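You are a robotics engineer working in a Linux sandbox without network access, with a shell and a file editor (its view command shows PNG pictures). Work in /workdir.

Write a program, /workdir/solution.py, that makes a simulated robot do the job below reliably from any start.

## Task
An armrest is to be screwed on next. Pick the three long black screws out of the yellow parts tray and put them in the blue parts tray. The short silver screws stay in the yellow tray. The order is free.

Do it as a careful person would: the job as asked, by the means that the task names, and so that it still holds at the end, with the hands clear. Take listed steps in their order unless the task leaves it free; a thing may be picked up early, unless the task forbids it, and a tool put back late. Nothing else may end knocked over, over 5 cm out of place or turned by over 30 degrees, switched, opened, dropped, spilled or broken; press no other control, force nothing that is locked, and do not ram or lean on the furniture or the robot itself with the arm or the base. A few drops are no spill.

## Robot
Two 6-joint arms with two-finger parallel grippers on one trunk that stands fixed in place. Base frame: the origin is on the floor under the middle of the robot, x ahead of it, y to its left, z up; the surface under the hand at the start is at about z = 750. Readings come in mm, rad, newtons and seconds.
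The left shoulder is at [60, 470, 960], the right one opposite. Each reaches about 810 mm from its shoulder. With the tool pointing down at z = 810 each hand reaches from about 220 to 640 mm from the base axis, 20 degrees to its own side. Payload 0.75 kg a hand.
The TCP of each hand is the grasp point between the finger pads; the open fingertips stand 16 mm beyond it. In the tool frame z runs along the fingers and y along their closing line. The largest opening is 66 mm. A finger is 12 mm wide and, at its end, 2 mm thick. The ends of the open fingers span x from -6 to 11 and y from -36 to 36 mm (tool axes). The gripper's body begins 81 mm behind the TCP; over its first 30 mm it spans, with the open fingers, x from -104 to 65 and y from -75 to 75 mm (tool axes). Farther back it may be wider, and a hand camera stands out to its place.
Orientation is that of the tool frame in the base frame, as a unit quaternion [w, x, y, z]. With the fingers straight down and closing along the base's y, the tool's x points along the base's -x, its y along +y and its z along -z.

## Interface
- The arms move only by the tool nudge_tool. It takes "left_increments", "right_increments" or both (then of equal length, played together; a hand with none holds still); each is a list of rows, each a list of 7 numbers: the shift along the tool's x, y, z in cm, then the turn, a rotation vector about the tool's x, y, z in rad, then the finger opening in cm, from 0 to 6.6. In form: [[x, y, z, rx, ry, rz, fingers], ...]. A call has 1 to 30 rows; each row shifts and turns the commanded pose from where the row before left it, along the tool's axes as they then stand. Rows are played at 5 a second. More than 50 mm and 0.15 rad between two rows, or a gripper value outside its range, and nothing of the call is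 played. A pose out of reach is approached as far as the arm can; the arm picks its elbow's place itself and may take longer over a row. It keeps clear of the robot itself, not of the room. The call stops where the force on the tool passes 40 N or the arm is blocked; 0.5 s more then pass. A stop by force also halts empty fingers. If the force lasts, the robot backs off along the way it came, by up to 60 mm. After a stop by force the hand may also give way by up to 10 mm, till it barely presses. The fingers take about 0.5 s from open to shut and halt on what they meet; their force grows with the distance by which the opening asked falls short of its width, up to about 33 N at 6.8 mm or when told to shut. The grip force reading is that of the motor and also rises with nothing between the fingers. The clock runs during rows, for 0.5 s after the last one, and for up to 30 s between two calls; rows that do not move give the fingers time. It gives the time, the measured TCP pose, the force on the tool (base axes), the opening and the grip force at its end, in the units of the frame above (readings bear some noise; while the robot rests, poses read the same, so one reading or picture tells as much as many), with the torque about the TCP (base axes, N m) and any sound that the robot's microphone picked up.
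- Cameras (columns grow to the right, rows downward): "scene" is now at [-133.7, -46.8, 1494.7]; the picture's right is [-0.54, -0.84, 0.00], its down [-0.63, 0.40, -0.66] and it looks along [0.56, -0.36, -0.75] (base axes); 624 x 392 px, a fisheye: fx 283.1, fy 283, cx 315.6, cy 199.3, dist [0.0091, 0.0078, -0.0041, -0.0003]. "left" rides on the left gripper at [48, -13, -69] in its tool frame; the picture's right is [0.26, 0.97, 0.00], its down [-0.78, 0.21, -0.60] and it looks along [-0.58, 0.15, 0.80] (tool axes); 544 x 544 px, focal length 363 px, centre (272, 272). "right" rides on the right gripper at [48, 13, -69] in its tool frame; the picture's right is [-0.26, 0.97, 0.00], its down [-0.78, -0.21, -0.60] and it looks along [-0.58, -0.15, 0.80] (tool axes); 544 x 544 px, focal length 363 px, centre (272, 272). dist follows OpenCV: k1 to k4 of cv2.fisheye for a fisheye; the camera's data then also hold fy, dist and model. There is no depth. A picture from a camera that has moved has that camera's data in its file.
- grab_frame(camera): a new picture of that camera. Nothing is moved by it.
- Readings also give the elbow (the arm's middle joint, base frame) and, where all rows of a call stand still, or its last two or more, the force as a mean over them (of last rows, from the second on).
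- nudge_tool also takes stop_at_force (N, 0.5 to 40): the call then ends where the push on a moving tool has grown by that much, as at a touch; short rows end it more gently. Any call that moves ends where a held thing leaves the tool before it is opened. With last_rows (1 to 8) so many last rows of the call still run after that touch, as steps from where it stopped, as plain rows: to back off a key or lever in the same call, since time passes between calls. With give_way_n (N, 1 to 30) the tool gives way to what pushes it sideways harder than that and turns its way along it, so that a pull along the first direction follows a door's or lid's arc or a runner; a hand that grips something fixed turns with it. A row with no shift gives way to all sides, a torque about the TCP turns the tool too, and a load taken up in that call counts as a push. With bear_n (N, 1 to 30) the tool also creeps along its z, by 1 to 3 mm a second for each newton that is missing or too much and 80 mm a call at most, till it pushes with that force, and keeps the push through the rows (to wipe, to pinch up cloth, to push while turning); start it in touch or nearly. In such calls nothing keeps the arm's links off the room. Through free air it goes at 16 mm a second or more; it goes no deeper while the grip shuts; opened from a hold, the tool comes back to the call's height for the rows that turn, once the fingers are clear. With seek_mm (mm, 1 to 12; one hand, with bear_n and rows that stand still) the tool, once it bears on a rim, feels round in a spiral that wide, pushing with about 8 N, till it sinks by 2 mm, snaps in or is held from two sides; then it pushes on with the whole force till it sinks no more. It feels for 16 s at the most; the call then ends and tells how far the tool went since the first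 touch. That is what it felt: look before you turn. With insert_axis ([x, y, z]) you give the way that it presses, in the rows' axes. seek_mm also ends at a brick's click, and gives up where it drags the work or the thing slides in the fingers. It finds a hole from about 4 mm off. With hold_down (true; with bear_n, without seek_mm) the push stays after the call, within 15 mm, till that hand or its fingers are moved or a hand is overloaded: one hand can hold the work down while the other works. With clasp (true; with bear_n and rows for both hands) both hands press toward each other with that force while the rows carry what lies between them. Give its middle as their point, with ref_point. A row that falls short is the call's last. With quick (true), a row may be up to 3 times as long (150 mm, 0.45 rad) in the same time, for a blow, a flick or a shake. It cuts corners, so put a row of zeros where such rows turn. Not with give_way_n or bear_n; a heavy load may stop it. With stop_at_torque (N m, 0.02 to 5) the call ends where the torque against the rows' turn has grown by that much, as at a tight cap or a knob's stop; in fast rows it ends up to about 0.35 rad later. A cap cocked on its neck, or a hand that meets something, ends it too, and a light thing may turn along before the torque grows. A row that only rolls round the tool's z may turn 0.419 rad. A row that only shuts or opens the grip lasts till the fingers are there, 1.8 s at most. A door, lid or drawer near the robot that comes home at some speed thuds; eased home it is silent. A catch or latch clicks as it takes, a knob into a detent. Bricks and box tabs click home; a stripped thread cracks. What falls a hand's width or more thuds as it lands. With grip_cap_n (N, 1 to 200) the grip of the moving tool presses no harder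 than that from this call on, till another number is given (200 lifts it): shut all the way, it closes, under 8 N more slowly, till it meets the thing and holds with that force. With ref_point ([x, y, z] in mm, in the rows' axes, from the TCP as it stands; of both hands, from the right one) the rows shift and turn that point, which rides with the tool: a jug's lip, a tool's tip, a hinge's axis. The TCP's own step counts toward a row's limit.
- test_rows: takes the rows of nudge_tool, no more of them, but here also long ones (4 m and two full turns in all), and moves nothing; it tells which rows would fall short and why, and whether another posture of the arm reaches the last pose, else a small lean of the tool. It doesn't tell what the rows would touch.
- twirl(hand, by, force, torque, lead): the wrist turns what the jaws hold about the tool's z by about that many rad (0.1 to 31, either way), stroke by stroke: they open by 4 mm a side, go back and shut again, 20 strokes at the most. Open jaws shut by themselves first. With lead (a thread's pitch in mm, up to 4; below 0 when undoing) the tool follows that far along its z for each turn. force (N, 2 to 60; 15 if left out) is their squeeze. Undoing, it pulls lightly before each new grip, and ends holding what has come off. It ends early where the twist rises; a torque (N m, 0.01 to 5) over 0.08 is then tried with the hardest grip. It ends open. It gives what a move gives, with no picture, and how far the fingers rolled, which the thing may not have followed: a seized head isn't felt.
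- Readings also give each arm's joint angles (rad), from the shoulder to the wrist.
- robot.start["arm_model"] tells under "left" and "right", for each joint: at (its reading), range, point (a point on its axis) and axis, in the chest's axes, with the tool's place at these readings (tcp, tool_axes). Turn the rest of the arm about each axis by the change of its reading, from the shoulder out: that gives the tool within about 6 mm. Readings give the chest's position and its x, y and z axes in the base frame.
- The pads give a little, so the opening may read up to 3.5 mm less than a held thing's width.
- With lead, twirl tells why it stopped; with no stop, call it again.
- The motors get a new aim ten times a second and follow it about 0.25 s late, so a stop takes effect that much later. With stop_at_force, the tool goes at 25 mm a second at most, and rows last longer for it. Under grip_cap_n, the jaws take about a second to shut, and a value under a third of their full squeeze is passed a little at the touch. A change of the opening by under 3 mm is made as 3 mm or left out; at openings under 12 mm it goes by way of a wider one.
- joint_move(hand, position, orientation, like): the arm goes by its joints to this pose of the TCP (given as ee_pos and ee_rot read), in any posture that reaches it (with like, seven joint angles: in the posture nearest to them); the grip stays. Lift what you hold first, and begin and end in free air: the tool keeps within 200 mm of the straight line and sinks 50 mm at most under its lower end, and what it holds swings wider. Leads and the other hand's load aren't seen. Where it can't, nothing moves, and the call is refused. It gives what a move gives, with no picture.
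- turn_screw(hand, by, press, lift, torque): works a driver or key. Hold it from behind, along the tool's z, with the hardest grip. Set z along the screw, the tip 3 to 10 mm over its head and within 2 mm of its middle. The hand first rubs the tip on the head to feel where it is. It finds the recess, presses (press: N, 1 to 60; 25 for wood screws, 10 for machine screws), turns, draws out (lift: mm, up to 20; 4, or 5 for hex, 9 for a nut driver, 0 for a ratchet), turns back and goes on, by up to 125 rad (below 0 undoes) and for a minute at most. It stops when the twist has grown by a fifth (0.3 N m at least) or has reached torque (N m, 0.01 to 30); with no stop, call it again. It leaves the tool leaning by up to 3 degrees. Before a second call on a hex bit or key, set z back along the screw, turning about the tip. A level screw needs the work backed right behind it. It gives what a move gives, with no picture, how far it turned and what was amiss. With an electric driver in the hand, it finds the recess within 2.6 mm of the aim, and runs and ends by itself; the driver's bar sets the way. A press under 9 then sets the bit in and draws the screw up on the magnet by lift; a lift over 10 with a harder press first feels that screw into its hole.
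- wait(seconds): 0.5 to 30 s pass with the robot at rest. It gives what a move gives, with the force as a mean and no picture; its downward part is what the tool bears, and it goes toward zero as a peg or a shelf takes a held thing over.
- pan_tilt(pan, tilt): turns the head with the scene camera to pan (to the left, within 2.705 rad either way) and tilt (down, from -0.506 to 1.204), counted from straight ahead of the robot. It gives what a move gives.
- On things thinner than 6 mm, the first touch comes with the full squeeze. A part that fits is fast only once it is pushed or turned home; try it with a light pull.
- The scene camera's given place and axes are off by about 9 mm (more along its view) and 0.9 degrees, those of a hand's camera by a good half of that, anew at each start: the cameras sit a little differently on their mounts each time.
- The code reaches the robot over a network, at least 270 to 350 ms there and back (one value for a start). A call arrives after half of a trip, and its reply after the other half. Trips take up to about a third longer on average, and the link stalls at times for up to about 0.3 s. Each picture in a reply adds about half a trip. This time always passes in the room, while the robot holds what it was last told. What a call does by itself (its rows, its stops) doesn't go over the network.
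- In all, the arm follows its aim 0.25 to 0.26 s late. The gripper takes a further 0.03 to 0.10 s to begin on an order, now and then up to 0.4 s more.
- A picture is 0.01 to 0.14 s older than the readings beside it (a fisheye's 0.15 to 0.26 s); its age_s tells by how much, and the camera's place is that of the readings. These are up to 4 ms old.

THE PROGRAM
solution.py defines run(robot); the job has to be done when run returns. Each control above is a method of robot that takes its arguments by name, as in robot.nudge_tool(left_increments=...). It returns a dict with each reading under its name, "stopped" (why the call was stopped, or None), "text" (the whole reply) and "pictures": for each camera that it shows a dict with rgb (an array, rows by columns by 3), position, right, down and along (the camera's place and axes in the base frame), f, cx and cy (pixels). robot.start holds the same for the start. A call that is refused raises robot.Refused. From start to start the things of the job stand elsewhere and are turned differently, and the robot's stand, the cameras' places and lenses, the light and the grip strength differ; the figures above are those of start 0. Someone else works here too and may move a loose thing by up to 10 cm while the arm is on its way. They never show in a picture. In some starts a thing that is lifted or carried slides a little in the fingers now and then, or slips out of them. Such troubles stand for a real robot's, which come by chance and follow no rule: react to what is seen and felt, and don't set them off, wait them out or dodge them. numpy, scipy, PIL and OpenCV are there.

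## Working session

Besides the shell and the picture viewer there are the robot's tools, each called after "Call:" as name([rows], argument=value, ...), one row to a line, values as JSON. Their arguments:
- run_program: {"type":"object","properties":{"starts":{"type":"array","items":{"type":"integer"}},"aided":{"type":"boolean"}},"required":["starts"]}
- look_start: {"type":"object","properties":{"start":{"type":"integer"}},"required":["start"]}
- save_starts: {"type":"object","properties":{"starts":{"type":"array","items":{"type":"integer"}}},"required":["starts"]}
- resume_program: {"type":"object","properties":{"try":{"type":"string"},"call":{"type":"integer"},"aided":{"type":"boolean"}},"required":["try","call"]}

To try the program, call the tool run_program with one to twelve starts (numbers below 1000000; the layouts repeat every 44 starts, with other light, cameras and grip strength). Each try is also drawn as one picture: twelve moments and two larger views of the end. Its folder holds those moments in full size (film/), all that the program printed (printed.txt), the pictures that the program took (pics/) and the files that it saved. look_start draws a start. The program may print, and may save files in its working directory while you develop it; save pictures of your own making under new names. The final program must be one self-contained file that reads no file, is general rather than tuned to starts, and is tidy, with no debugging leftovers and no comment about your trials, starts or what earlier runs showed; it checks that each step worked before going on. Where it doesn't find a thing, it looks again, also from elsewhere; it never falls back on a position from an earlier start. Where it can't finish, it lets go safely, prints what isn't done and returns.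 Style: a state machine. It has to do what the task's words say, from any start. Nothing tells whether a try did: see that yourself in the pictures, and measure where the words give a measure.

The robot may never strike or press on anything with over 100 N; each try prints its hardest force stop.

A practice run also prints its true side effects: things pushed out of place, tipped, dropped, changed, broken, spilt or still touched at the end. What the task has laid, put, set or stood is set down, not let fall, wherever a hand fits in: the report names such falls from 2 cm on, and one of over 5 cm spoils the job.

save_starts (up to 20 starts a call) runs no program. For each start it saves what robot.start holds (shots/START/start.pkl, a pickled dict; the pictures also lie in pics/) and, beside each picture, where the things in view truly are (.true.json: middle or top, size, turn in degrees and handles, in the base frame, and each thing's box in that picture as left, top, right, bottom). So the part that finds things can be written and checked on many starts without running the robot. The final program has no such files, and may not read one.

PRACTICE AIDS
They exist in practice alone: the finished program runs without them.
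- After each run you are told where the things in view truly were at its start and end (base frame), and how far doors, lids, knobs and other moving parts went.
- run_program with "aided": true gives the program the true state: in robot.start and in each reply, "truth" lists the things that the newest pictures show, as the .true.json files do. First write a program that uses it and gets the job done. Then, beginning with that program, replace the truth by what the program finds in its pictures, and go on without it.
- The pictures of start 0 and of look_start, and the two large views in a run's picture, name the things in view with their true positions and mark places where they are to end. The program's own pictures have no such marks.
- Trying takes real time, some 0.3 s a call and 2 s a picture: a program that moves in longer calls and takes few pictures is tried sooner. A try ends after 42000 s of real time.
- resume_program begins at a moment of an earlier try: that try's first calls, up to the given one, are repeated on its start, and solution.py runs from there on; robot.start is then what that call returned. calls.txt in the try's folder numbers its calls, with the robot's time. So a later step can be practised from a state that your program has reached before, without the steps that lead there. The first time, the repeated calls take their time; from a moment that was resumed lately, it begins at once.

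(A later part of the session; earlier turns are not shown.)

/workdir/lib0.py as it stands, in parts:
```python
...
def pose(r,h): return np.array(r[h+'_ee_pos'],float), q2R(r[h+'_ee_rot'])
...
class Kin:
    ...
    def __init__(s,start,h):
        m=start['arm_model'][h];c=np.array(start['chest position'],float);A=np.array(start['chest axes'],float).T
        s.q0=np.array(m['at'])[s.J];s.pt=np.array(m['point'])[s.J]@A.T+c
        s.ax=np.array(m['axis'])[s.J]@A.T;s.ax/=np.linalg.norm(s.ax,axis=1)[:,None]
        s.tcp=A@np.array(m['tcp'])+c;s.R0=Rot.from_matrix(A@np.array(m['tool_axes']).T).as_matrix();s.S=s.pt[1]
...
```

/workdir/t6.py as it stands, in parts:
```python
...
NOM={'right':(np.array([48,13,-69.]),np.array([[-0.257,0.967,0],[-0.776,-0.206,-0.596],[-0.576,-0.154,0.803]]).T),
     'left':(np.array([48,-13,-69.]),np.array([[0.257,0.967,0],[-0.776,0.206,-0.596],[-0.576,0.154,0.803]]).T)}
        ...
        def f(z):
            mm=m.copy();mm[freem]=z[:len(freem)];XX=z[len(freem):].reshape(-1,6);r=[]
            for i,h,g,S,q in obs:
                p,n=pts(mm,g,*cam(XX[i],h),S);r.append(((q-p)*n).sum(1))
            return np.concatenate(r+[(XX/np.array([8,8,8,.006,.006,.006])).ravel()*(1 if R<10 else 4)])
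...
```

View /workdir/a.png

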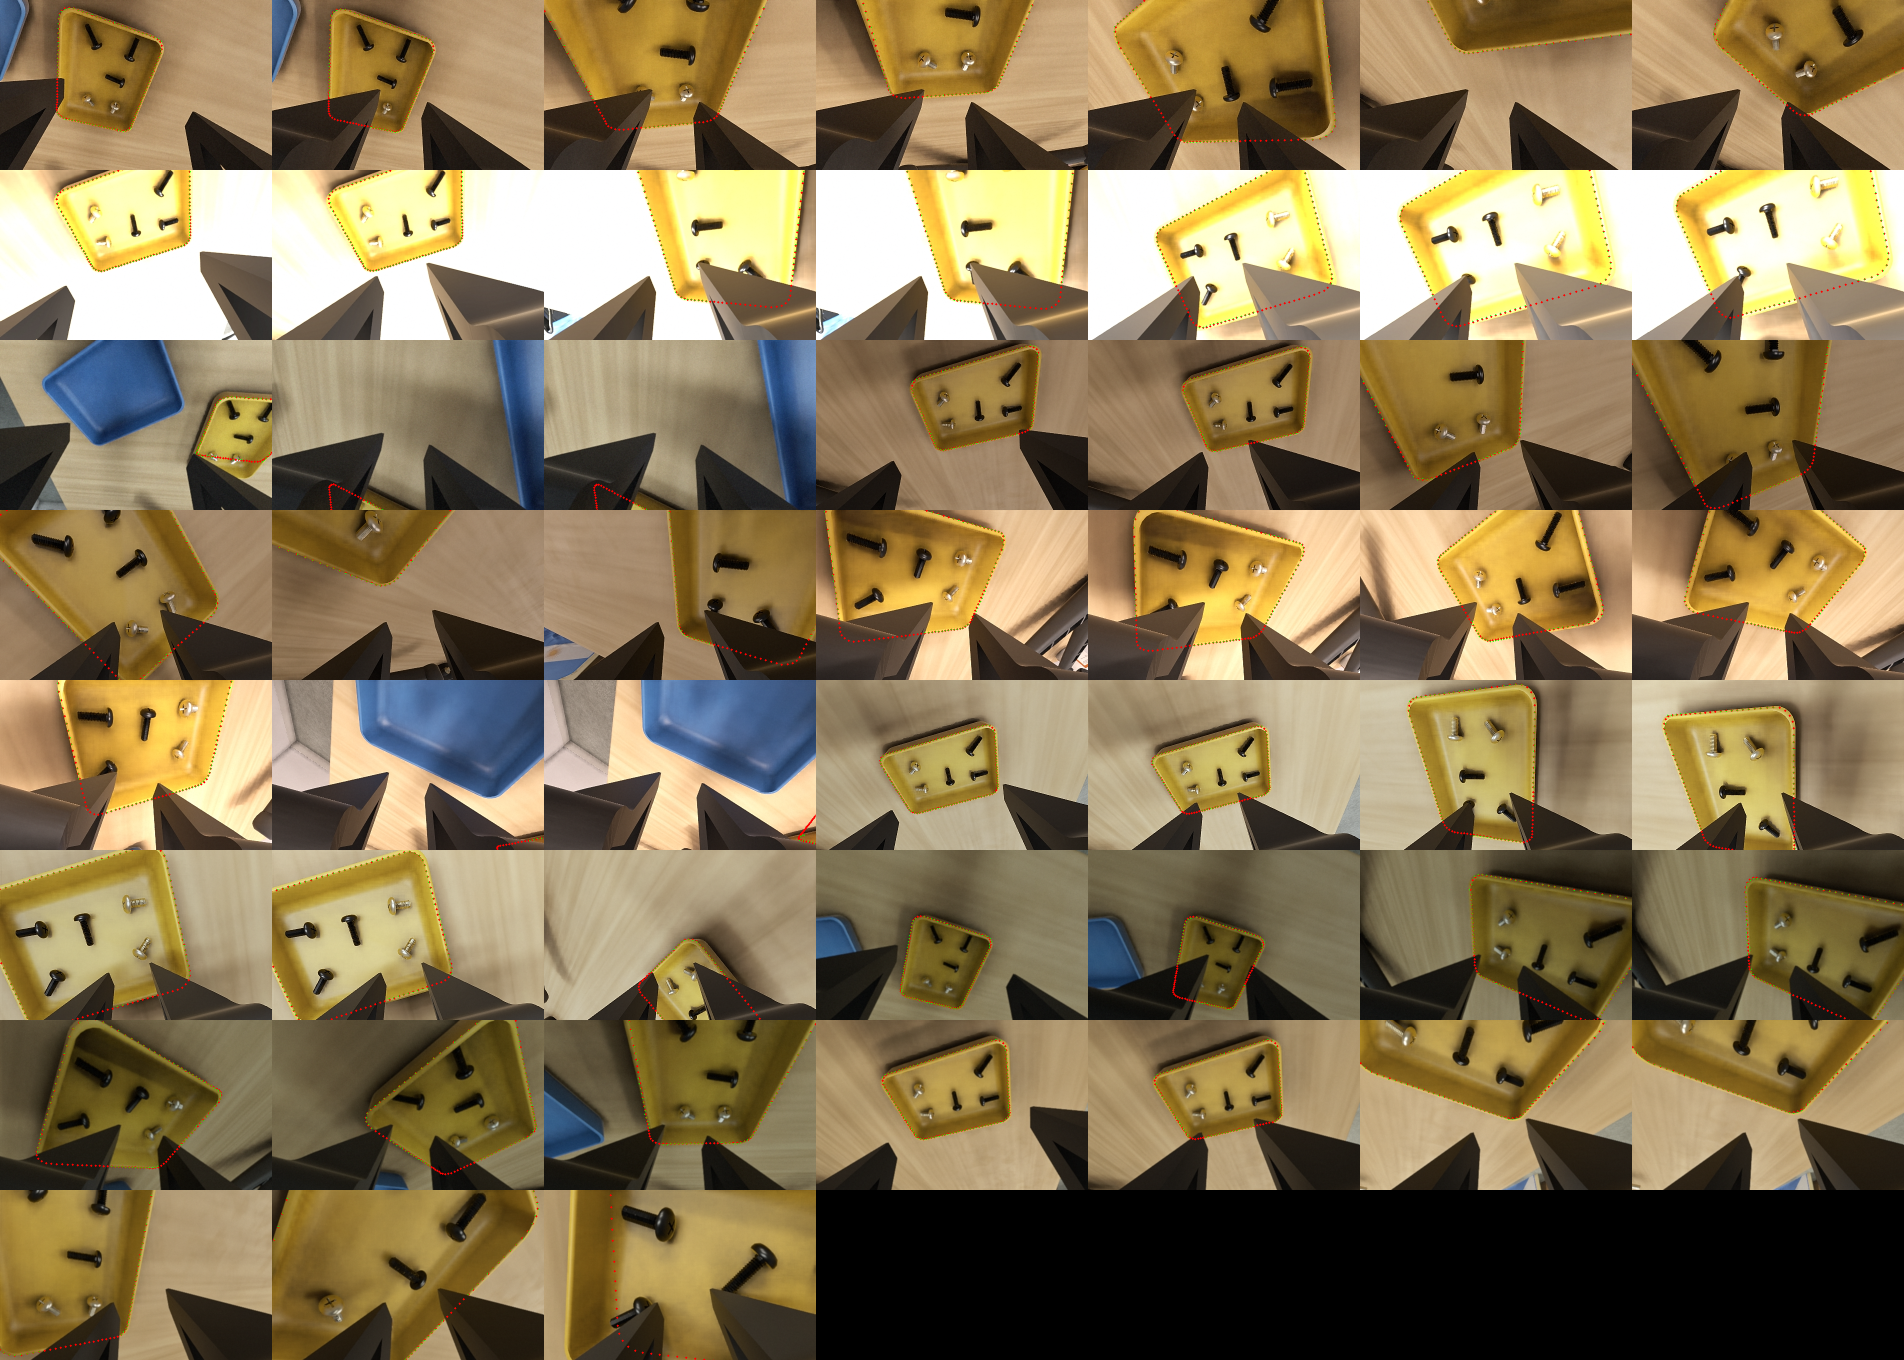

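```bash
mkdir -p /workdir/src; cd /workdir; cat > src/a_head.py <<'E'
"""Move the three long black screws from the yellow parts tray to the blue one.

The scene camera finds the two trays roughly. Everything finer comes from a hand camera, which is
calibrated on its own fingertips; the rim of a tray in the same picture tells how far the hand
truly lies from its reading. Lengths are in mm and angles in rad, in the base frame unless a name
or comment says otherwise.
"""
from dataclasses import dataclass
from enum import Enum, auto
from itertools import product

import cv2
import numpy as np
from scipy.ndimage import map_coordinates
from scipy.optimize import least_squares
from scipy.spatial.transform import Rotation

# ---------------------------------------------------------------- the things and the hand

SCREWS_WANTED = 3
BENCH = 750.0
RIM = BENCH + 26.0
TRAY_FLOOR = BENCH + 3.5
TRAY_HALF = np.array([65.0, 50.0])
TRAY_CORNER = 12.0
TRAY_WALL = 3.0

SCREW_TILT = np.radians(10)        # a lying screw rests on its tip and the edge of its head
SHANK_HEIGHT = 4.7                 # of the middle of the shank over what the screw lies on
SHANK_PROFILE = [(-10.0, 2.3), (-9.3, 2.9), (10.0, 2.9)]           # (along the axis, radius)
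HEAD_PROFILE = [(10.0, 5.6), (10.8, 6.3), (12.0, 6.1), (13.2, 4.7), (14.0, 2.4)]

TIP = np.array([3.5, 0.0, 16.0])   # the point between the fingertips, from the TCP in tool axes
UP = np.array([0.0, 0.0, 1.0])
FINGERS_DOWN = np.diag([-1.0, 1.0, -1.0])
WIDE_OPEN = 66.0


def turn(vector):
    return Rotation.from_rotvec(vector).as_matrix()


def turn_between(first, second):
    """The rotation vector, in the axes of `first`, that takes `first` to `second`."""
    return Rotation.from_matrix(first.T @ second).as_rotvec()


def unit(vectors):
    return vectors / np.maximum(np.linalg.norm(vectors, axis=-1, keepdims=True), 1e-9)


def placed(points, x, y, yaw, z):
    """Points given in a thing's own frame, once it stands at x, y, z and is turned by yaw."""
    cos, sin = np.cos(yaw), np.sin(yaw)
    return points @ np.array([[cos, sin, 0], [-sin, cos, 0], [0, 0, 1]]) + [x, y, z]


def finger(side, opening, heights):
    """Corners of one finger's cross sections so far back from its end (from TIP, tool axes)."""
    return np.array([[x, side * (opening / 2 + y), -h] for h in heights
                     for x in (5.0 + 0.2 * h, -4.9 - 0.36 * h) for y in (0.1 * h, 1.7 + 0.445 * h)])


def finger_root(side, opening):
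    """Corners of the block that a finger stands on (from TIP, tool axes)."""
    return np.array([[x, side * (opening / 2 + y), -h] for x, h in
                     [(14, 41), (22, 47), (24, 54), (20, 66), (-28, 66)] for y in (4, 26)])


def screw_part(profile):
    """Surface points of a turned part of a lying screw whose head points along +x."""
    around = np.linspace(0, 2 * np.pi, 16, endpoint=False)
    points = np.array([[u, r * np.cos(a), r * np.sin(a)] for u, r in profile for a in around])
    return points @ turn([0, -SCREW_TILT, 0]).T + SHANK_HEIGHT * UP


def tray_ring(height):
    """The outer outline of a tray, so high over the bench."""
    return np.array([[*(np.multiply(corner, TRAY_HALF - TRAY_CORNER)
                        + TRAY_CORNER * np.array([np.cos(a), np.sin(a)])), height]
                     for k, corner in enumerate([(1, 1), (-1, 1), (-1, -1), (1, -1)])
                     for a in np.linspace(k, k + 1, 6) * np.pi / 2])


SCREW_PARTS = [screw_part(SHANK_PROFILE), screw_part(HEAD_PROFILE)]
TRAY_TOP = tray_ring(RIM - BENCH)
TRAY_BODY = np.vstack([TRAY_TOP, tray_ring(5.0)])


@dataclass
class Tray:
    colour: str
    xy: np.ndarray
    yaw: float

    def outside_by(self, points):
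        """The level distance of points from the tray's outline, below zero inside it."""
        cos, sin = np.cos(self.yaw), np.sin(self.yaw)
        local = (points[..., :2] - self.xy) @ np.array([[cos, -sin], [sin, cos]])
        beyond = np.abs(local) - (TRAY_HALF - TRAY_CORNER)
        return (np.linalg.norm(np.maximum(beyond, 0), axis=-1)
                + np.minimum(beyond.max(axis=-1), 0) - TRAY_CORNER)

    def holds(self, point):
        return bool(self.outside_by(point) < 0)


@dataclass
class Screw:
    xy: np.ndarray      # the middle of the shank
    yaw: float          # from the tip towards the head
    floor: float        # the height of what it lies on

    def placed(self, points):
        return placed(points, *self.xy, self.yaw, self.floor)


def floor_under(point, trays):
    return TRAY_FLOOR if any(tray.holds(point) for tray in trays) else BENCH


E
cat > src/b_vision.py <<'E'
# ---------------------------------------------------------------- seeing

class View:
    """A picture, with the measures of colour that tell the trays from the wood."""

    def __init__(self, picture):
        self.picture = picture
        smooth = cv2.GaussianBlur(picture["rgb"].astype(np.float32), (0, 0), 0.8)
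        red, green, blue = np.log(smooth + 10).transpose(2, 0, 1)
        self.value = smooth.max(axis=2)
        self.colours = {"yellow": green - blue, "blue": blue - red}
        self.shades = {"yellow": green, "blue": blue}
        self.covered = np.zeros(self.value.shape, bool)
        self.lit = self.value > 0.3 * np.percentile(self.value, 85)
        self.wood = {}

    def project(self, points):
        raise NotImplementedError

    def sample(self, image, points):
        """What an image of this view holds where the points show; zero outside the picture."""
        pixels = self.project(points).astype(np.float32)
        return cv2.remap(image.astype(np.float32), pixels[..., 0], pixels[..., 1], cv2.INTER_LINEAR)

    def measure_wood(self):
        warm = self.lit & ~self.covered & (self.colours["blue"] < np.median(self.colours["blue"]))
        return {name: float(np.median(image[warm])) for name, image in self.colours.items()}

    def tray_mask(self, colour):
        if colour == "yellow":
            least = max(self.wood[colour] + 0.25, 0.45)
        else:
            least = min(self.wood[colour] + 0.75, 0.3)
        return (self.colours[colour] > least) & self.lit & ~self.covered


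class SceneView(View):
    """A picture of the fisheye on the head."""

    def __init__(self, picture):
        super().__init__(picture)
        self.centre = np.array(picture["position"], float)
        self.axes = np.array([picture["right"], picture["down"], picture["along"]], float).T
        self.covered = ~self.lit
        bench = level_grid([500, 0], 200, 5, BENCH)
        warm = self.sample(self.colours["blue"], bench) < -0.2
        warm &= self.sample(self.lit, bench) > 0.9
        self.wood = {name: float(np.median(self.sample(image, bench)[warm])) if warm.any() else 0.0
                     for name, image in self.colours.items()}

    def project(self, points):
        picture = self.picture
        seen = (points - self.centre) @ self.axes
        angle = np.arctan2(np.linalg.norm(seen[..., :2], axis=-1), seen[..., 2])
        radius = angle * (1 + sum(k * angle ** (2 * i + 2) for i, k in enumerate(picture["dist"])))
        return (unit(seen[..., :2]) * radius[..., None] * [picture["f"], picture["fy"]]
                + [picture["cx"] - 0.5, picture["cy"] - 0.5])


class HandView(View):
    """A picture of a hand camera.

    `fault` is what the arm's reading is wrong by: a tilt about x, a tilt about y and a height.
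    The level place and heading of the fingertips are taken as read, so that whatever is found in
    the picture is found where this hand has to go to reach it.
    """

    def __init__(self, picture, arm):
        super().__init__(picture)
        self.read_tip, self.read_rot, self.opening = arm.tip, arm.rot, arm.opening
        self.camera_axes, self.wood = arm.camera_axes, arm.wood
        self.fault = arm.fault.copy()
        self.mount(arm.camera_place)

    def mount(self, camera_place):
        self.camera_place = camera_place
        covered = np.zeros(self.value.shape, np.uint8)
        for side in (-1, 1):
            for part in (finger(side, self.opening, (0, 55)), finger_root(side, self.opening)):
                fill_hull(covered, self.pinhole((part - camera_place) @ self.camera_axes))
        self.covered = cv2.dilate(covered, np.ones((7, 7), np.uint8)) > 0

    def hand(self, fault=None):
        """The true place of the fingertips and the true tool axes."""
        fault = self.fault if fault is None else fault
        return self.read_tip + fault[2] * UP, turn([fault[0], fault[1], 0]) @ self.read_rot

    def camera(self, fault=None):
        tip, rot = self.hand(fault)
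        return tip + rot @ self.camera_place, rot @ self.camera_axes

    @property
    def centre(self):
        return self.camera()[0]

    def pinhole(self, seen):
        picture = self.picture
        return (seen[..., :2] / np.maximum(seen[..., 2:], 5.0) * picture["f"]
                + [picture["cx"] - 0.5, picture["cy"] - 0.5])

    def project(self, points, fault=None):
        centre, axes = self.camera(fault)
        return self.pinhole((points - centre) @ axes)

    def on_level(self, pixel, z):
        """The point at height z that shows at a pixel; None if the pixel looks too near level."""
        picture = self.picture
        centre, axes = self.camera()
        ray = unit(axes @ [pixel[0] + 0.5 - picture["cx"], pixel[1] + 0.5 - picture["cy"],
                           picture["f"]])
        return centre + ray * (z - centre[2]) / ray[2] if ray[2] < -0.25 else None

    def shows(self, pixels):
        """Which pixels lie within the picture and are not hidden by the fingers."""
        columns, rows = np.round(pixels).astype(int).T
        height, width = self.covered.shape
        inside = (columns > 1) & (columns < width - 2) & (rows > 1) & (rows < height - 2)
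        return inside & ~self.covered[rows.clip(0, height - 1), columns.clip(0, width - 1)]


def fill_hull(image, pixels):
    hull = cv2.convexHull(np.round(np.clip(pixels, -9000, 9000) * 8).astype(np.int32))
    cv2.fillConvexPoly(image, hull, 1, shift=3)


def level_grid(middle, half_size, step, z):
    """A square of points at height z; x runs along its columns and y along its rows."""
    offsets = np.arange(-half_size, half_size + step / 2, step)
    x, y = np.meshgrid(middle[0] + offsets, middle[1] + offsets)
    return np.stack([x, y, np.full_like(x, z, dtype=float)], axis=-1)


def outline(parts, to_pixels, spacing):
    """Model points along the outline of some convex parts, with their outward normals in pixels."""
    hulls, found = [], []
    for corners in parts:
        pixels = to_pixels(corners)
        order = cv2.convexHull(pixels.astype(np.float32), returnPoints=False)[:, 0]
        order = np.append(order, order[0])
        edges = np.diff(pixels[order], axis=0)
        run = np.append(0, np.cumsum(np.linalg.norm(edges, axis=1)))
        along = np.arange(spacing / 2, run[-1], max(spacing, run[-1] / 400))
        points = np.stack([np.interp(along, run, axis) for axis in corners[order].T], axis=1)
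        normals = unit(edges[np.searchsorted(run, along) - 1] @ np.array([[0, -1], [1, 0]]))
        hulls.append(pixels[order].astype(np.float32))
        found.append((points, normals))
    for i, (points, normals) in enumerate(found):
        free = np.array([all(cv2.pointPolygonTest(hull, tuple(pixel), True) < -1.5
                             for j, hull in enumerate(hulls) if j != i)
                         for pixel in to_pixels(points).tolist()], bool)
        found[i] = points[free], normals[free]
    return np.vstack([points for points, _ in found]), np.vstack([normals for _, normals in found])


def fit_outline(parts, to_pixels, image, usable, guess, prior, spread, reaches, spacing=4.0):
    """Fit a model's outline to the edges where `image` falls off outwards.

    to_pixels(parameters, points) draws the model and usable(points, pixels) tells which points
    count. Each round looks for edges within one of `reaches` (pixels). Returns the parameters,
    the number of outline points in view and the share of them that lie on an edge.
    """
    best, in_view, misses = np.array(guess, float), 0, np.array([])
    for reach in reaches:
        points, normals = outline(parts, lambda p: to_pixels(best, p), spacing)
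        pixels = to_pixels(best, points)
        keep = usable(points, pixels)
        points, normals, pixels, in_view = points[keep], normals[keep], pixels[keep], keep.sum()
        if in_view < 6:
            return best, in_view, 0.0
        steps = np.arange(-reach - 1, reach + 1.1, 0.5)
        line = pixels[:, None] + normals[:, None] * steps[:, None]
        profile = map_coordinates(image, [line[..., 1], line[..., 0]], order=1, mode="nearest")
        fall = -np.gradient(profile, axis=1)
        fall *= usable(np.repeat(points, len(steps), axis=0), line.reshape(-1, 2)).reshape(fall.shape)
        peak = fall[:, 1:-1].argmax(axis=1) + 1
        before, at, after = (fall[np.arange(in_view), peak + k] for k in (-1, 0, 1))
        shift = np.clip(0.5 * (before - after) / np.minimum(before - 2 * at + after, -1e-6), -1, 1)
        edges = pixels + normals * (steps[peak] + 0.5 * shift)[:, None]
        clear = at > 0.015

        def residuals(parameters):
            off = ((edges - to_pixels(parameters, points)) * normals).sum(axis=1)[clear]
            softness = max(0.8, reach / 4)
            robust = np.sign(off) * np.sqrt(np.log1p((off / softness) ** 2))
            return np.concatenate([robust, (parameters - prior) / spread])

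        best = least_squares(residuals, best, x_scale=spread, max_nfev=12).x
        misses = ((edges - to_pixels(best, points)) * normals).sum(axis=1)[clear]
    return best, in_view, float((np.abs(misses) < 1.3).sum() / in_view)


def find_camera_place(view):
    """Where the camera truly sits on the hand, from the fingertips in its picture, or None."""
    length, nominal = 30.0, view.camera_place
    parts = [finger(side, view.opening, (0, length)) for side in (-1, 1)]
    darkness = -np.log(view.value + 25)

    def to_pixels(place, points):
        return view.pinhole((points - place) @ view.camera_axes)

    def usable(points, pixels):
        return (points[:, 2] > 1 - length) & (np.abs(pixels - 272) < 268).all(axis=1)

    fits = [fit_outline(parts, to_pixels, darkness, usable, nominal + offset, nominal,
                        np.full(3, 8.0), (30, 15, 6, 3))
            for offset in ([0, 0, 0], [0, 0, -8], [0, 0, 8], [7, 0, 0], [-7, 0, 0])]
    place, _, share = max(fits, key=lambda fit: fit[2])
    return place if share > 0.7 else None


def spot_tray(view, colour, middle, half_size, last=None):
    """The best rough place for a tray around `middle`, and the share of it seen in its colour."""
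    step = 3.0
    grid = level_grid(middle, half_size, step, RIM - 6)
    coloured = view.sample(view.tray_mask(colour), grid)
    other = view.sample(view.lit & ~view.covered, grid) - coloured
    window = level_grid([0, 0], 108, step, 0)
    best = None
    for yaw in np.arange(-90, 90, 5) * np.pi / 180 + (last.yaw if last else 0):
        outside = Tray(colour, np.zeros(2), yaw).outside_by(window)
        body = (outside < 0) / np.count_nonzero(outside < 0)
        halo = ((outside > 6) & (outside < 30)) / np.count_nonzero(outside < 0)
        seen, bare, spilt = (cv2.filter2D(image, -1, kernel, borderType=cv2.BORDER_CONSTANT)
                             for image, kernel in ((coloured, body), (other, body), (coloured, halo)))
        score = seen - 0.5 * bare - 0.5 * spilt
        if last:
            score -= 0.0003 * np.linalg.norm(grid[..., :2] - last.xy, axis=-1)
            score -= 0.04 * abs(yaw - last.yaw)
        cell = np.unravel_index(score.argmax(), score.shape)
        if best is None or score[cell] > best[0]:
            best = score[cell], Tray(colour, grid[cell][:2], yaw), float(seen[cell])
    return best[1:]


def fit_tray(view, tray, spread):
    """Fit a tray's rim near `tray`. Returns the tray and the reading's fault, or None."""
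    def to_pixels(parameters, points):
        return view.project(placed(points, *parameters[:3], BENCH), parameters[3:])

    def usable(_, pixels):
        return view.shows(pixels)

    colour = view.colours[tray.colour]
    prior = np.array([*tray.xy, tray.yaw, *view.fault])
    spread = np.array([10, 10, 0.1, *spread])
    rough, _, _ = fit_outline([TRAY_BODY], to_pixels, colour, usable, prior, prior, spread / 3,
                              (30, 16, 8), spacing=6.0)
    fine, in_view, share = fit_outline([TRAY_TOP], to_pixels,
                                       colour + 0.7 * view.shades[tray.colour], usable,
                                       rough, prior, spread, (8, 4, 2), spacing=6.0)
    if in_view < 35 or share < 0.65:
        return None
    mask = view.tray_mask(tray.colour)
    body = np.zeros(mask.shape, np.uint8)
    fill_hull(body, to_pixels(fine, TRAY_BODY))
    near = cv2.dilate(body, np.ones((61, 61), np.uint8)) > 0
    if (mask & (body > 0)).sum() < 0.85 * (mask & near).sum() + 1:
        return None
    return Tray(tray.colour, fine[:2], fine[2]), fine[3:]


def see_tray(view, tray, spread):
    """Find a tray where it was last, or wherever else it shows, and correct the view by it."""
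    fit = fit_tray(view, tray, spread)
    if fit is None:
        rough, share = spot_tray(view, tray.colour, tray.xy, 210, last=tray)
        fit = fit_tray(view, rough, spread) if share > 0.15 else None
    if fit is None:
        return None
    found, view.fault = fit
    return found


def find_black_screws(view, trays, around, radius):
    """The black screws that lie within `radius` of a point."""
    distance = np.linalg.norm(view.centre - [*around[:2], BENCH])
    size = int(16 * view.picture["f"] / distance) | 1
    ground = cv2.morphologyEx(view.value, cv2.MORPH_CLOSE,
                              cv2.getStructuringElement(cv2.MORPH_ELLIPSE, (size, size)))
    dark = np.clip((0.7 - (view.value + 2) / (ground + 2)) / 0.25, 0, 1) * ~view.covered
    count, labels, boxes, middles = cv2.connectedComponentsWithStats((dark > 0.5).astype(np.uint8))
    screws = []
    for label in range(1, count):
        spot = view.on_level(middles[label], TRAY_FLOOR + SHANK_HEIGHT)
        if spot is None or np.linalg.norm(spot[:2] - around[:2]) > radius:
            continue
        scale = view.picture["f"] / ((spot - view.centre) @ view.camera()[1][:, 2])
        if not 45 < boxes[label, cv2.CC_STAT_AREA] / scale ** 2 < 900:
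            continue
        left = cv2.dilate((labels == label).astype(np.uint8), np.ones((5, 5), np.uint8)) * dark
        while left.sum() / scale ** 2 > 45:
            screw, shape = match_screw(view, left, spot, floor_under(spot, trays), scale)
            if screw is None:
                break
            left = left * (cv2.dilate(shape, np.ones((5, 5), np.uint8)) == 0)
            if all(np.linalg.norm(screw.xy - other.xy) > 5 for other in screws):
                screws.append(screw)
    return screws


def screw_shape(view, screw, size, origin=(0, 0)):
    shape = np.zeros(size, np.uint8)
    for part in SCREW_PARTS:
        fill_hull(shape, view.project(screw.placed(part)) - origin)
    return shape


def match_screw(view, dark, spot, floor, scale):
    """The lying screw that best explains a dark patch, and its pixels; or None twice."""
    half, margin = int(24 * scale), int(44 * scale)
    anchor = view.project(np.array([*spot[:2], floor + SHANK_HEIGHT]))
    column, row = np.round(anchor).astype(int)
    window = np.s_[max(row - margin, 0):row + margin, max(column - margin, 0):column + margin]
    patch, known = dark[window].astype(np.float32), (~view.covered[window]).astype(np.float32)
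    border = np.ones((int(3.5 * scale) | 1,) * 2, np.uint8)
    best = (0.0,)
    for yaw in np.arange(24) * np.pi / 12:
        shape = screw_shape(view, Screw(spot[:2], yaw, floor), (2 * half + 1,) * 2, anchor - half)
        body = shape / np.float32(shape.sum())
        halo = (cv2.dilate(shape, border) - shape) / np.float32(shape.sum())
        filled, visible, spilt = (cv2.filter2D(image, -1, kernel, borderType=cv2.BORDER_CONSTANT)
                                  for image, kernel in ((patch, body), (known, body), (patch, halo)))
        score = filled - 0.7 * (visible - filled) - 0.4 * spilt
        cell = np.unravel_index(score.argmax(), score.shape)
        if score[cell] > best[0]:
            best = score[cell], yaw, (cell[1] + window[1].start, cell[0] + window[0].start)
    middle = view.on_level(best[2], floor + SHANK_HEIGHT) if best[0] > 0.2 else None
    if middle is None:
        return None, None
    screw, _, share = fit_screw(view, Screw(middle[:2], best[1], floor), 0.01)
    shape = screw_shape(view, screw, dark.shape)
    seen = (shape > 0) & ~view.covered
    if share < 0.45 or not seen.any() or dark[seen].mean() < 0.6:
        return None, None
    return screw, shape


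def fit_screw(view, screw, height_spread):
    """Fit a screw's outline. Returns the screw, the reading's fault and the share on edges."""
    def to_pixels(parameters, points):
        return view.project(placed(points, *parameters[:3], screw.floor),
                            [*view.fault[:2], parameters[3]])

    prior = np.array([*screw.xy, screw.yaw, view.fault[2]])
    fit, _, share = fit_outline(SCREW_PARTS, to_pixels, -np.log(view.value + 25),
                                lambda _, pixels: view.shows(pixels), prior, prior,
                                np.array([5, 5, 0.3, height_spread]), (5, 3, 2), spacing=2.5)
    return Screw(fit[:2], fit[2], screw.floor), np.array([*view.fault[:2], fit[3]]), share


E
cat > tv.py <<'E'
import sys,pickle,time,json
exec(open('src/a_head.py').read()+open('src/b_vision.py').read())
from lib0 import pose
import t6
np.set_printoptions(linewidth=200,suppress=True,precision=1)
class A: pass
def draw(view,trays,screws):
    im=view.picture['rgb'][...,::-1].copy()
    cv2.drawContours(im,cv2.findContours(view.covered.astype(np.uint8),cv2.RETR_LIST,cv2.CHAIN_APPROX_NONE)[0],-1,(255,255,0))
    for t in trays:
        cv2.polylines(im,[np.clip(view.project(placed(TRAY_TOP,*t.xy,t.yaw,BENCH))*8,-1e5,1e5).astype(np.int32)],True,(0,0,255),1,cv2.LINE_AA,3)
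    for s in screws:
        for p in SCREW_PARTS: cv2.polylines(im,[cv2.convexHull((view.project(s.placed(p))*8).astype(np.int32))],True,(0,255,0),1,cv2.LINE_AA,3)
    return im
if __name__=='__main__':
  ims=[]
  for s in map(int,sys.argv[1:]):
    st,log=pickle.load(open(f'runs/006_start{s}/log.pkl','rb'))
    sv=SceneView(log[0][5]['pictures']['scene']);t0=time.time()
    T={c:spot_tray(sv,c,[520,0],420) for c in('yellow','blue')};print(T,time.time()-t0)
    for h in('left','right'):
        a=A();a.camera_place=t6.NOM[h][0]-TIP;a.camera_axes=Rotation.from_matrix(t6.NOM[h][1]).as_matrix();a.fault=np.zeros(3);a.wood=None
        tr={c:T[c][0] for c in T};n=0
        for kind,hh,p,R,g,r in log:
            if kind=='move':last=r
            elif hh==h and h in r['pictures']:
                p,a.rot=pose(last,h);a.tip=p+a.rot@TIP;a.opening=last[h+'_grip_width']
                t0=time.time();v=HandView(r['pictures'][h],a)
                if a.wood is None:
                    a.camera_place=find_camera_place(v);v.mount(a.camera_place);a.wood=v.wood=v.measure_wood();print(a.camera_place+TIP-t6.NOM[h][0],a.wood)
                c=min(tr,key=lambda c:np.linalg.norm(tr[c].xy-a.tip[:2]))
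                t=see_tray(v,tr[c],(.05,.05,10) if n==0 else (.03,.03,4));sc=[]
                o=f'{s} {h} {c} z{a.tip[2]:.0f} '
                if t:
                    n+=1;tr[c]=t;a.fault=v.fault;sc=find_black_screws(v,tr.values(),t.xy,120)
                    o+=f'{t.xy} {np.degrees(t.yaw):.1f} tilt {np.degrees(v.fault[:2])} dz {v.fault[2]:.1f} '
                    for x in sc:
                        l=placed(np.r_[x.xy-t.xy,0],0,0,-t.yaw,0);f=fit_screw(v,x,10)
                        o+=f'| {l[:2]} {np.degrees(x.yaw-t.yaw)%360:.0f} s{f[2]:.2f} d{f[1][2]-v.fault[2]:.1f}'
                print(o,f'{time.time()-t0:.1f}s')
                ims.append(draw(v,[t] if t else [],sc)[:380])
  while len(ims)%7:ims.append(ims[0]*0)
  cv2.imwrite('a.png',cv2.resize(np.vstack([np.hstack(ims[i:i+7]) for i in range(0,len(ims),7)]),None,fx=.5,fy=.5,interpolation=cv2.INTER_AREA))
E
time python3 tv.py 1 19 33 39
```

```text
{'yellow': (Tray(colour='yellow', xy=array([541.,   3.]), yaw=np.float64(-0.7853981633974483)), 0.9625102877616882), 'blue': (Tray(colour='blue', xy=array([406., -81.]), yaw=np.float64(0.3490658503988659)), 0.9622988104820251)} 0.5679492950439453
[-1.9  5.   0.1] {'yellow': 0.3111720085144043, 'blue': -0.5212159156799316}
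1 left yellow z887  0.3s
1 left yellow z886  0.2s
1 left yellow z811 [533.9  -4.1] -45.4 tilt [ 0.7 -1.5] dz 1.6 | [-7.8  8.2] 87 s0.73 d-3.3 0.7s
1 left yellow z833 [525.1   0.6] -45.9 tilt [ 1.1 -1.5] dz -1.7 | [-2.4  9.8] 87 s0.66 d0.9 0.4s
1 left yellow z802 [528.6   2.1] -45.5 tilt [2. 0.] dz -5.2 | [-44.3 -23.5] 43 s0.67 d17.6| [-3.1  9.7] 87 s0.96 d1.1| [-46.   21.1] 355 s0.55 d4.6 0.9s
1 left yellow z827  0.2s
1 left yellow z829 [526.2   0.3] -46.0 tilt [ 1.6 -0.8] dz -3.0 | [-2.1 10.1] 88 s0.58 d1.3 0.5s
1 left blue z882  0.2s
1 left blue z822 [391.2 -80.3] 21.7 tilt [ 1.5 -1.2] dz -0.8  0.1s
1 left blue z820 [390.6 -80.4] 21.8 tilt [ 1.6 -1.2] dz -1.0  0.1s
[-3.6 -0.2  5.4] {'yellow': 0.2910938262939453, 'blue': -0.3178517818450928}
1 right yellow z894 [524.2  -0.9] -45.7 tilt [1.3 0.8] dz 12.4 | [-44.8 -22.5] 42 s0.66 d1.9| [-2.3 11.1] 86 s0.90 d7.8| [-45.8  23.6] 352 s0.95 d6.0 0.6s
1 right yellow z894 [523.9  -0.4] -45.8 tilt [1.4 0.8] dz 12.6 | [-44.8 -22.5] 42 s0.67 d2.0| [-2.3 11.1] 86 s0.90 d7.6| [-45.9  23.6] 353 s0.95 d5.8 0.5s
1 right yellow z829 [525.3  -0.9] -45.7 tilt [0.7 1.3] dz 8.0 | [-3.3 11.4] 86 s0.71 d0.9| [-46.5  -6.2] 303 s0.63 d-1.0 0.6s
1 right yellow z827 [525.8  -1. ] -45.6 tilt [0.7 1.3] dz 7.0 | [-2.9 11.4] 88 s0.69 d0.8| [-46.6 -21.4] 36 s0.90 d-0.5 0.6s
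1 right yellow z836 [524.5   1.6] -45.2 tilt [0.7 0.1] dz 10.2 | [-2.5 10.4] 85 s0.67 d4.8| [-46.  23.] 353 s0.98 d3.6| [-45.2 -23.4] 39 s1.00 d3.2 0.5s
1 right yellow z812 [526.   1.] -45.1 tilt [ 0.5 -0.5] dz 9.5 | [-2.5 10.4] 85 s0.60 d-0.2| [-45.9  22.9] 353 s0.96 d1.5 0.4s
1 right yellow z813 [529.1  -4.2] -45.3 tilt [-2.5 -3.4] dz 9.4 | [-3.5 12.2] 86 s0.94 d12.2| [-46.3  23.7] 354 s0.87 d7.5| [-45.5 -21.9] 40 s0.97 d-1.2 0.6s
1 right yellow z985 [553.4  -0.5] -44.9 tilt [-0.5 -5.5] dz 27.4  0.2s
1 right yellow z929  0.2s
1 right yellow z932  0.2s
{'yellow': (Tray(colour='yellow', xy=array([586., -30.]), yaw=np.float64(-0.7853981633974483)), 0.970649003982544), 'blue': (Tray(colour='blue', xy=array([ 427., -105.]), yaw=np.float64(1.3089969389957472)), 0.9877366423606873)} 0.5711209774017334
[ 0.3  2.8 -1.6] {'yellow': 0.21312713623046875, 'blue': -0.30040502548217773}
19 left blue z894 [ 404.4 -101.4] 76.0 tilt [0.9 0.4] dz -0.6  0.2s
19 left blue z813  0.2s
19 left blue z808  0.2s
[ 2.3 -2.4  1.6] {'yellow': 0.28683018684387207, 'blue': -0.4908597469329834}
19 right yellow z895  0.3s
19 right yellow z894  0.2s
19 right yellow z827 [575.3 -38.9] -50.4 tilt [-2.1 -3.4] dz 0.9 | [-18.7  10. ] 85 s0.74 d2.6 0.3s
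19 right yellow z803 [562.9 -28.4] -50.7 tilt [-2.5 -2.1] dz 2.0 | [-43.1 -22.6] 39 s0.87 d11.3| [-40.   22.5] 156 s0.66 d-11.5| [-1.4 10.2] 87 s0.78 d1.8 0.8s
19 right yellow z803 [564.7 -25.8] -49.9 tilt [-1.8 -3.8] dz 1.0 | [-43.5 -23. ] 40 s0.81 d3.4| [-1.9  9.9] 88 s0.85 d2.1 0.7s
19 right yellow z827  0.2s
19 right yellow z820 [560.1 -27.6] -49.9 tilt [-1.8 -4.1] dz 1.1 | [-2.2 10. ] 88 s0.64 d1.6| [-45.2  22.4] 352 s1.00 d-0.2| [-44.7 -22.1] 35 s0.88 d0.4 0.7s
19 right blue z878 [351.3 -52.2] 69.2 tilt [-1.  -3.8] dz 0.7  0.2s
19 right blue z810 [350.7 -51.9] 69.1 tilt [-0.6 -3.2] dz 0.8  0.1s
19 right blue z807 [350.3 -53.5] 68.9 tilt [-0.7 -3. ] dz 0.5  0.1s
{'yellow': (Tray(colour='yellow', xy=array([550., -33.]), yaw=np.float64(-0.7853981633974483)), 0.9654968976974487), 'blue': (Tray(colour='blue', xy=array([ 385., -156.]), yaw=np.float64(1.0471975511965976)), 0.9348419308662415)} 0.5400211811065674
[  3.1   0.5 -10.8] {'yellow': 0.7960591316223145, 'blue': -1.0420920848846436}
33 left yellow z826 [557.6 -26.6] -45.4 tilt [-1.4  1.7] dz 3.7 | [-44.   20.5] 355 s0.56 d2.2| [-1.5  8.6] 87 s0.98 d3.5| [-42.7 -24.4] 42 s1.00 d1.4 0.6s
33 left yellow z809 [557.3 -26.8] -45.6 tilt [-1.4  1.7] dz 3.4 | [-43.7  21.6] 350 s0.64 d2.0| [-1.4  8.7] 87 s0.97 d3.1 0.6s
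33 left yellow z827 [559.3 -27.8] -45.1 tilt [-2.9  1. ] dz 4.4 | [-44.3 -23.1] 41 s0.73 d21.3| [-3.   9.9] 85 s0.80 d3.8| [-45.4  22.4] 351 s0.58 d4.7 0.6s
33 left yellow z819 [562.  -28.3] -45.1 tilt [-2.7  0.2] dz 2.1 | [-46.8  21.9] 351 s0.54 d13.2| [-3.7  9.1] 88 s0.97 d3.4| [-45.8 -23.2] 40 s0.97 d6.0 0.6s
33 left yellow z812 [558.5 -26.1] -45.7 tilt [-1.9  1.5] dz 1.6 | [-43.8  21.3] 350 s0.57 d3.1| [-1.6  8.4] 87 s0.92 d4.3| [-42.7 -24.4] 41 s0.96 d2.4 0.6s
33 left blue z822 [ 389.3 -146.3] 60.6 tilt [-1.2  1.4] dz 4.2  0.1s
33 left blue z831 [ 389.4 -146.4] 61.0 tilt [-1.4  1.4] dz 4.4  0.1s
[11.6  5.  -5. ] {'yellow': 0.23517322540283203, 'blue': -0.3523688316345215}
33 right yellow z882 [562.6 -29.2] -49.4 tilt [-0.6 -0.7] dz 2.7 | [-43.2 -22.3] 41 s0.78 d5.4| [-2.  10.7] 87 s0.94 d5.9| [-44.5  22.8] 353 s0.94 d6.6 0.5s
33 right yellow z881  0.2s
33 right yellow z822 [562.7 -26.4] -49.2 tilt [-0.6 -1.1] dz 2.5 | [-2.4 10.2] 88 s0.96 d3.8| [-43.7 -23. ] 44 s0.83 d1.3 0.6s
33 right yellow z807 [564.5 -26.2] -49.3 tilt [-1.5 -2.2] dz 4.3 | [-2.8 10.9] 88 s0.83 d1.2| [-44.1 -22.8] 41 s0.96 d3.6 0.8s
33 right yellow z800 [563.5 -24.4] -49.5 tilt [-0.1 -0.7] dz 2.0 | [-2.3  9.6] 86 s0.91 d3.2| [-44.9  22. ] 353 s0.92 d3.9| [-43.8 -23.1] 40 s0.95 d2.8 0.6s
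33 right yellow z807 [563.9 -24.1] -49.5 tilt [-0.1 -0.6] dz 1.7 | [-2.1  9.6] 87 s0.90 d3.7| [-44.9  22. ] 353 s0.94 d3.7| [-43.8 -23.1] 40 s0.95 d3.0 0.6s
33 right yellow z829 [567.6 -25.4] -49.4 tilt [-1.3 -1.5] dz 0.4 | [-2.4 11.5] 88 s0.90 d2.7 0.4s
33 right yellow z982 [578.2 -27.6] -48.9 tilt [-2.6 -0.8] dz 0.3 | [ 62.5 -31.7] 85 s0.63 d-1.4| [-3.7 10.8] 89 s0.92 d6.5| [-45.7  22.6] 352 s1.00 d6.4| [-44.8 -22.2] 42 s0.96 d6.3 0.5s
33 right yellow z966  0.2s
33 right yellow z976  0.2s
{'yellow': (Tray(colour='yellow', xy=array([511.,  24.]), yaw=np.float64(-0.7853981633974483)), 0.9381791949272156), 'blue': (Tray(colour='blue', xy=array([ 418., -120.]), yaw=np.float64(1.2217304763960306)), 0.9272478222846985)} 0.5429880619049072
[ 5.9 -2.8 -2.7] {'yellow': 0.2925448417663574, 'blue': -0.38297462463378906}
39 left yellow z898 [530.4  10.6] -46.4 tilt [-1.7 -0.1] dz 0.2 | [-42.7 -22.3] 39 s0.70 d12.2| [-43.3  22.5] 351 s0.67 d8.9| [-0.1  9.4] 88 s0.70 d10.7 0.5s
39 left yellow z898 [530.4  10.7] -46.5 tilt [-1.7 -0.1] dz 0.5 | [-42.8 -22.3] 38 s0.72 d12.0| [-43.3  22.4] 351 s0.69 d7.6| [-0.3  9.3] 89 s0.70 d9.5 0.4s
39 left yellow z827  0.2s
39 left yellow z829 [534.   10.4] -46.7 tilt [-2.3  0.3] dz 3.8 | [-42.8 -23.7] 43 s0.59 d1.4| [-2.4 10.1] 86 s0.80 d7.8| [-44.9  21.4] 357 s0.71 d6.6 0.8s
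39 left yellow z807 [534.8   6.7] -47.3 tilt [-2.  -1.7] dz 3.4 | [-47.2  20.9] 356 s0.71 d4.3| [-4.1  8.8] 86 s0.95 d5.0| [-46.1 -23.4] 39 s0.71 d6.3 1.0s
39 left yellow z802 [532.8   7. ] -46.9 tilt [-1.9 -0.2] dz 2.8 | [-45.2  21.9] 353 s0.80 d4.4| [-3.2  9.5] 84 s0.63 d5.5| [-44.5 -22.6] 37 s0.74 d13.7 0.9s
39 left yellow z820 [533.8   9.5] -46.4 tilt [-1.9 -0.2] dz 2.9 | [-44.2 -22.2] 37 s0.73 d12.8| [-40.1  21.5] 163 s0.73 d-12.8| [-2.7 10. ] 84 s0.63 d3.3 0.8s
39 left blue z892 [ 434.8 -135.3] 66.8 tilt [-1.8  0.3] dz 1.0  0.1s
39 left blue z822 [ 430.9 -143.8] 67.0 tilt [-2.8  1.1] dz 3.5  0.2s
39 left blue z805  0.2s
[-2.3 -4.7 11.9] {'yellow': 0.3113741874694824, 'blue': -0.46848630905151367}
39 right yellow z888 [529.9  11.9] -41.4 tilt [0.9 1.8] dz 3.8 | [-42.6 -22.4] 41 s0.64 d8.4| [-1.5 10.6] 89 s0.86 d12.1| [-44.8  21.9] 358 s0.68 d10.4 0.9s
39 right yellow z888  0.2s
39 right yellow z832 [533.2  11.8] -41.8 tilt [1.3 2.3] dz 3.5 | [-43.4 -23.4] 40 s0.80 d2.6| [-2.2 10. ] 86 s0.91 d3.1| [-44.8  22.1] 354 s0.93 d5.0 0.6s
39 right yellow z833 [533.5  11.2] -41.8 tilt [1.4 2.3] dz 3.5 | [-1.8  9.9] 88 s0.87 d7.7| [-44.9  22.1] 354 s0.94 d4.3 0.4s
39 right yellow z830 [532.4   9. ] -41.8 tilt [1.5 2.2] dz 3.7 | [-44.6  21.2] 356 s0.72 d4.2| [-2.3  9.8] 85 s0.67 d3.2 0.6s
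39 right yellow z784 [532.    9.1] -41.7 tilt [1.7 2.1] dz 3.3 | [-45.   22.1] 355 s0.82 d3.5| [-2.5 10.2] 86 s0.94 d1.6 0.7s
39 right yellow z755 [505.9   8.5] -51.2 tilt [1.7 2. ] dz 3.9 | [-44.3  22.4] 352 s0.85 d1.0| [3.8 7.1] 61 s0.85 d8.6| [-45.4 -23.5] 38 s0.94 d1.9 1.3s
39 right yellow z960 [507.9   7.5] -52.8 tilt [1. 2.] dz 3.8 | [-44.8  21.4] 355 s0.71 d21.4| [2.8 7.1] 69 s0.72 d19.0| [-44.9 -23.9] 38 s0.80 d21.6 0.3s
39 right yellow z913 [507.4   8.2] -52.4 tilt [1.8 2.9] dz 3.1 | [-45.1 -23.1] 38 s1.00 d17.8 0.2s
39 right yellow z875 [508.1   8.7] -52.2 tilt [1.9 2.6] dz 2.4 | [-44.9 -23.9] 36 s1.00 d16.8 0.2s
real	0m33.215s
user	0m33.103s
sys	0m0.234s
```

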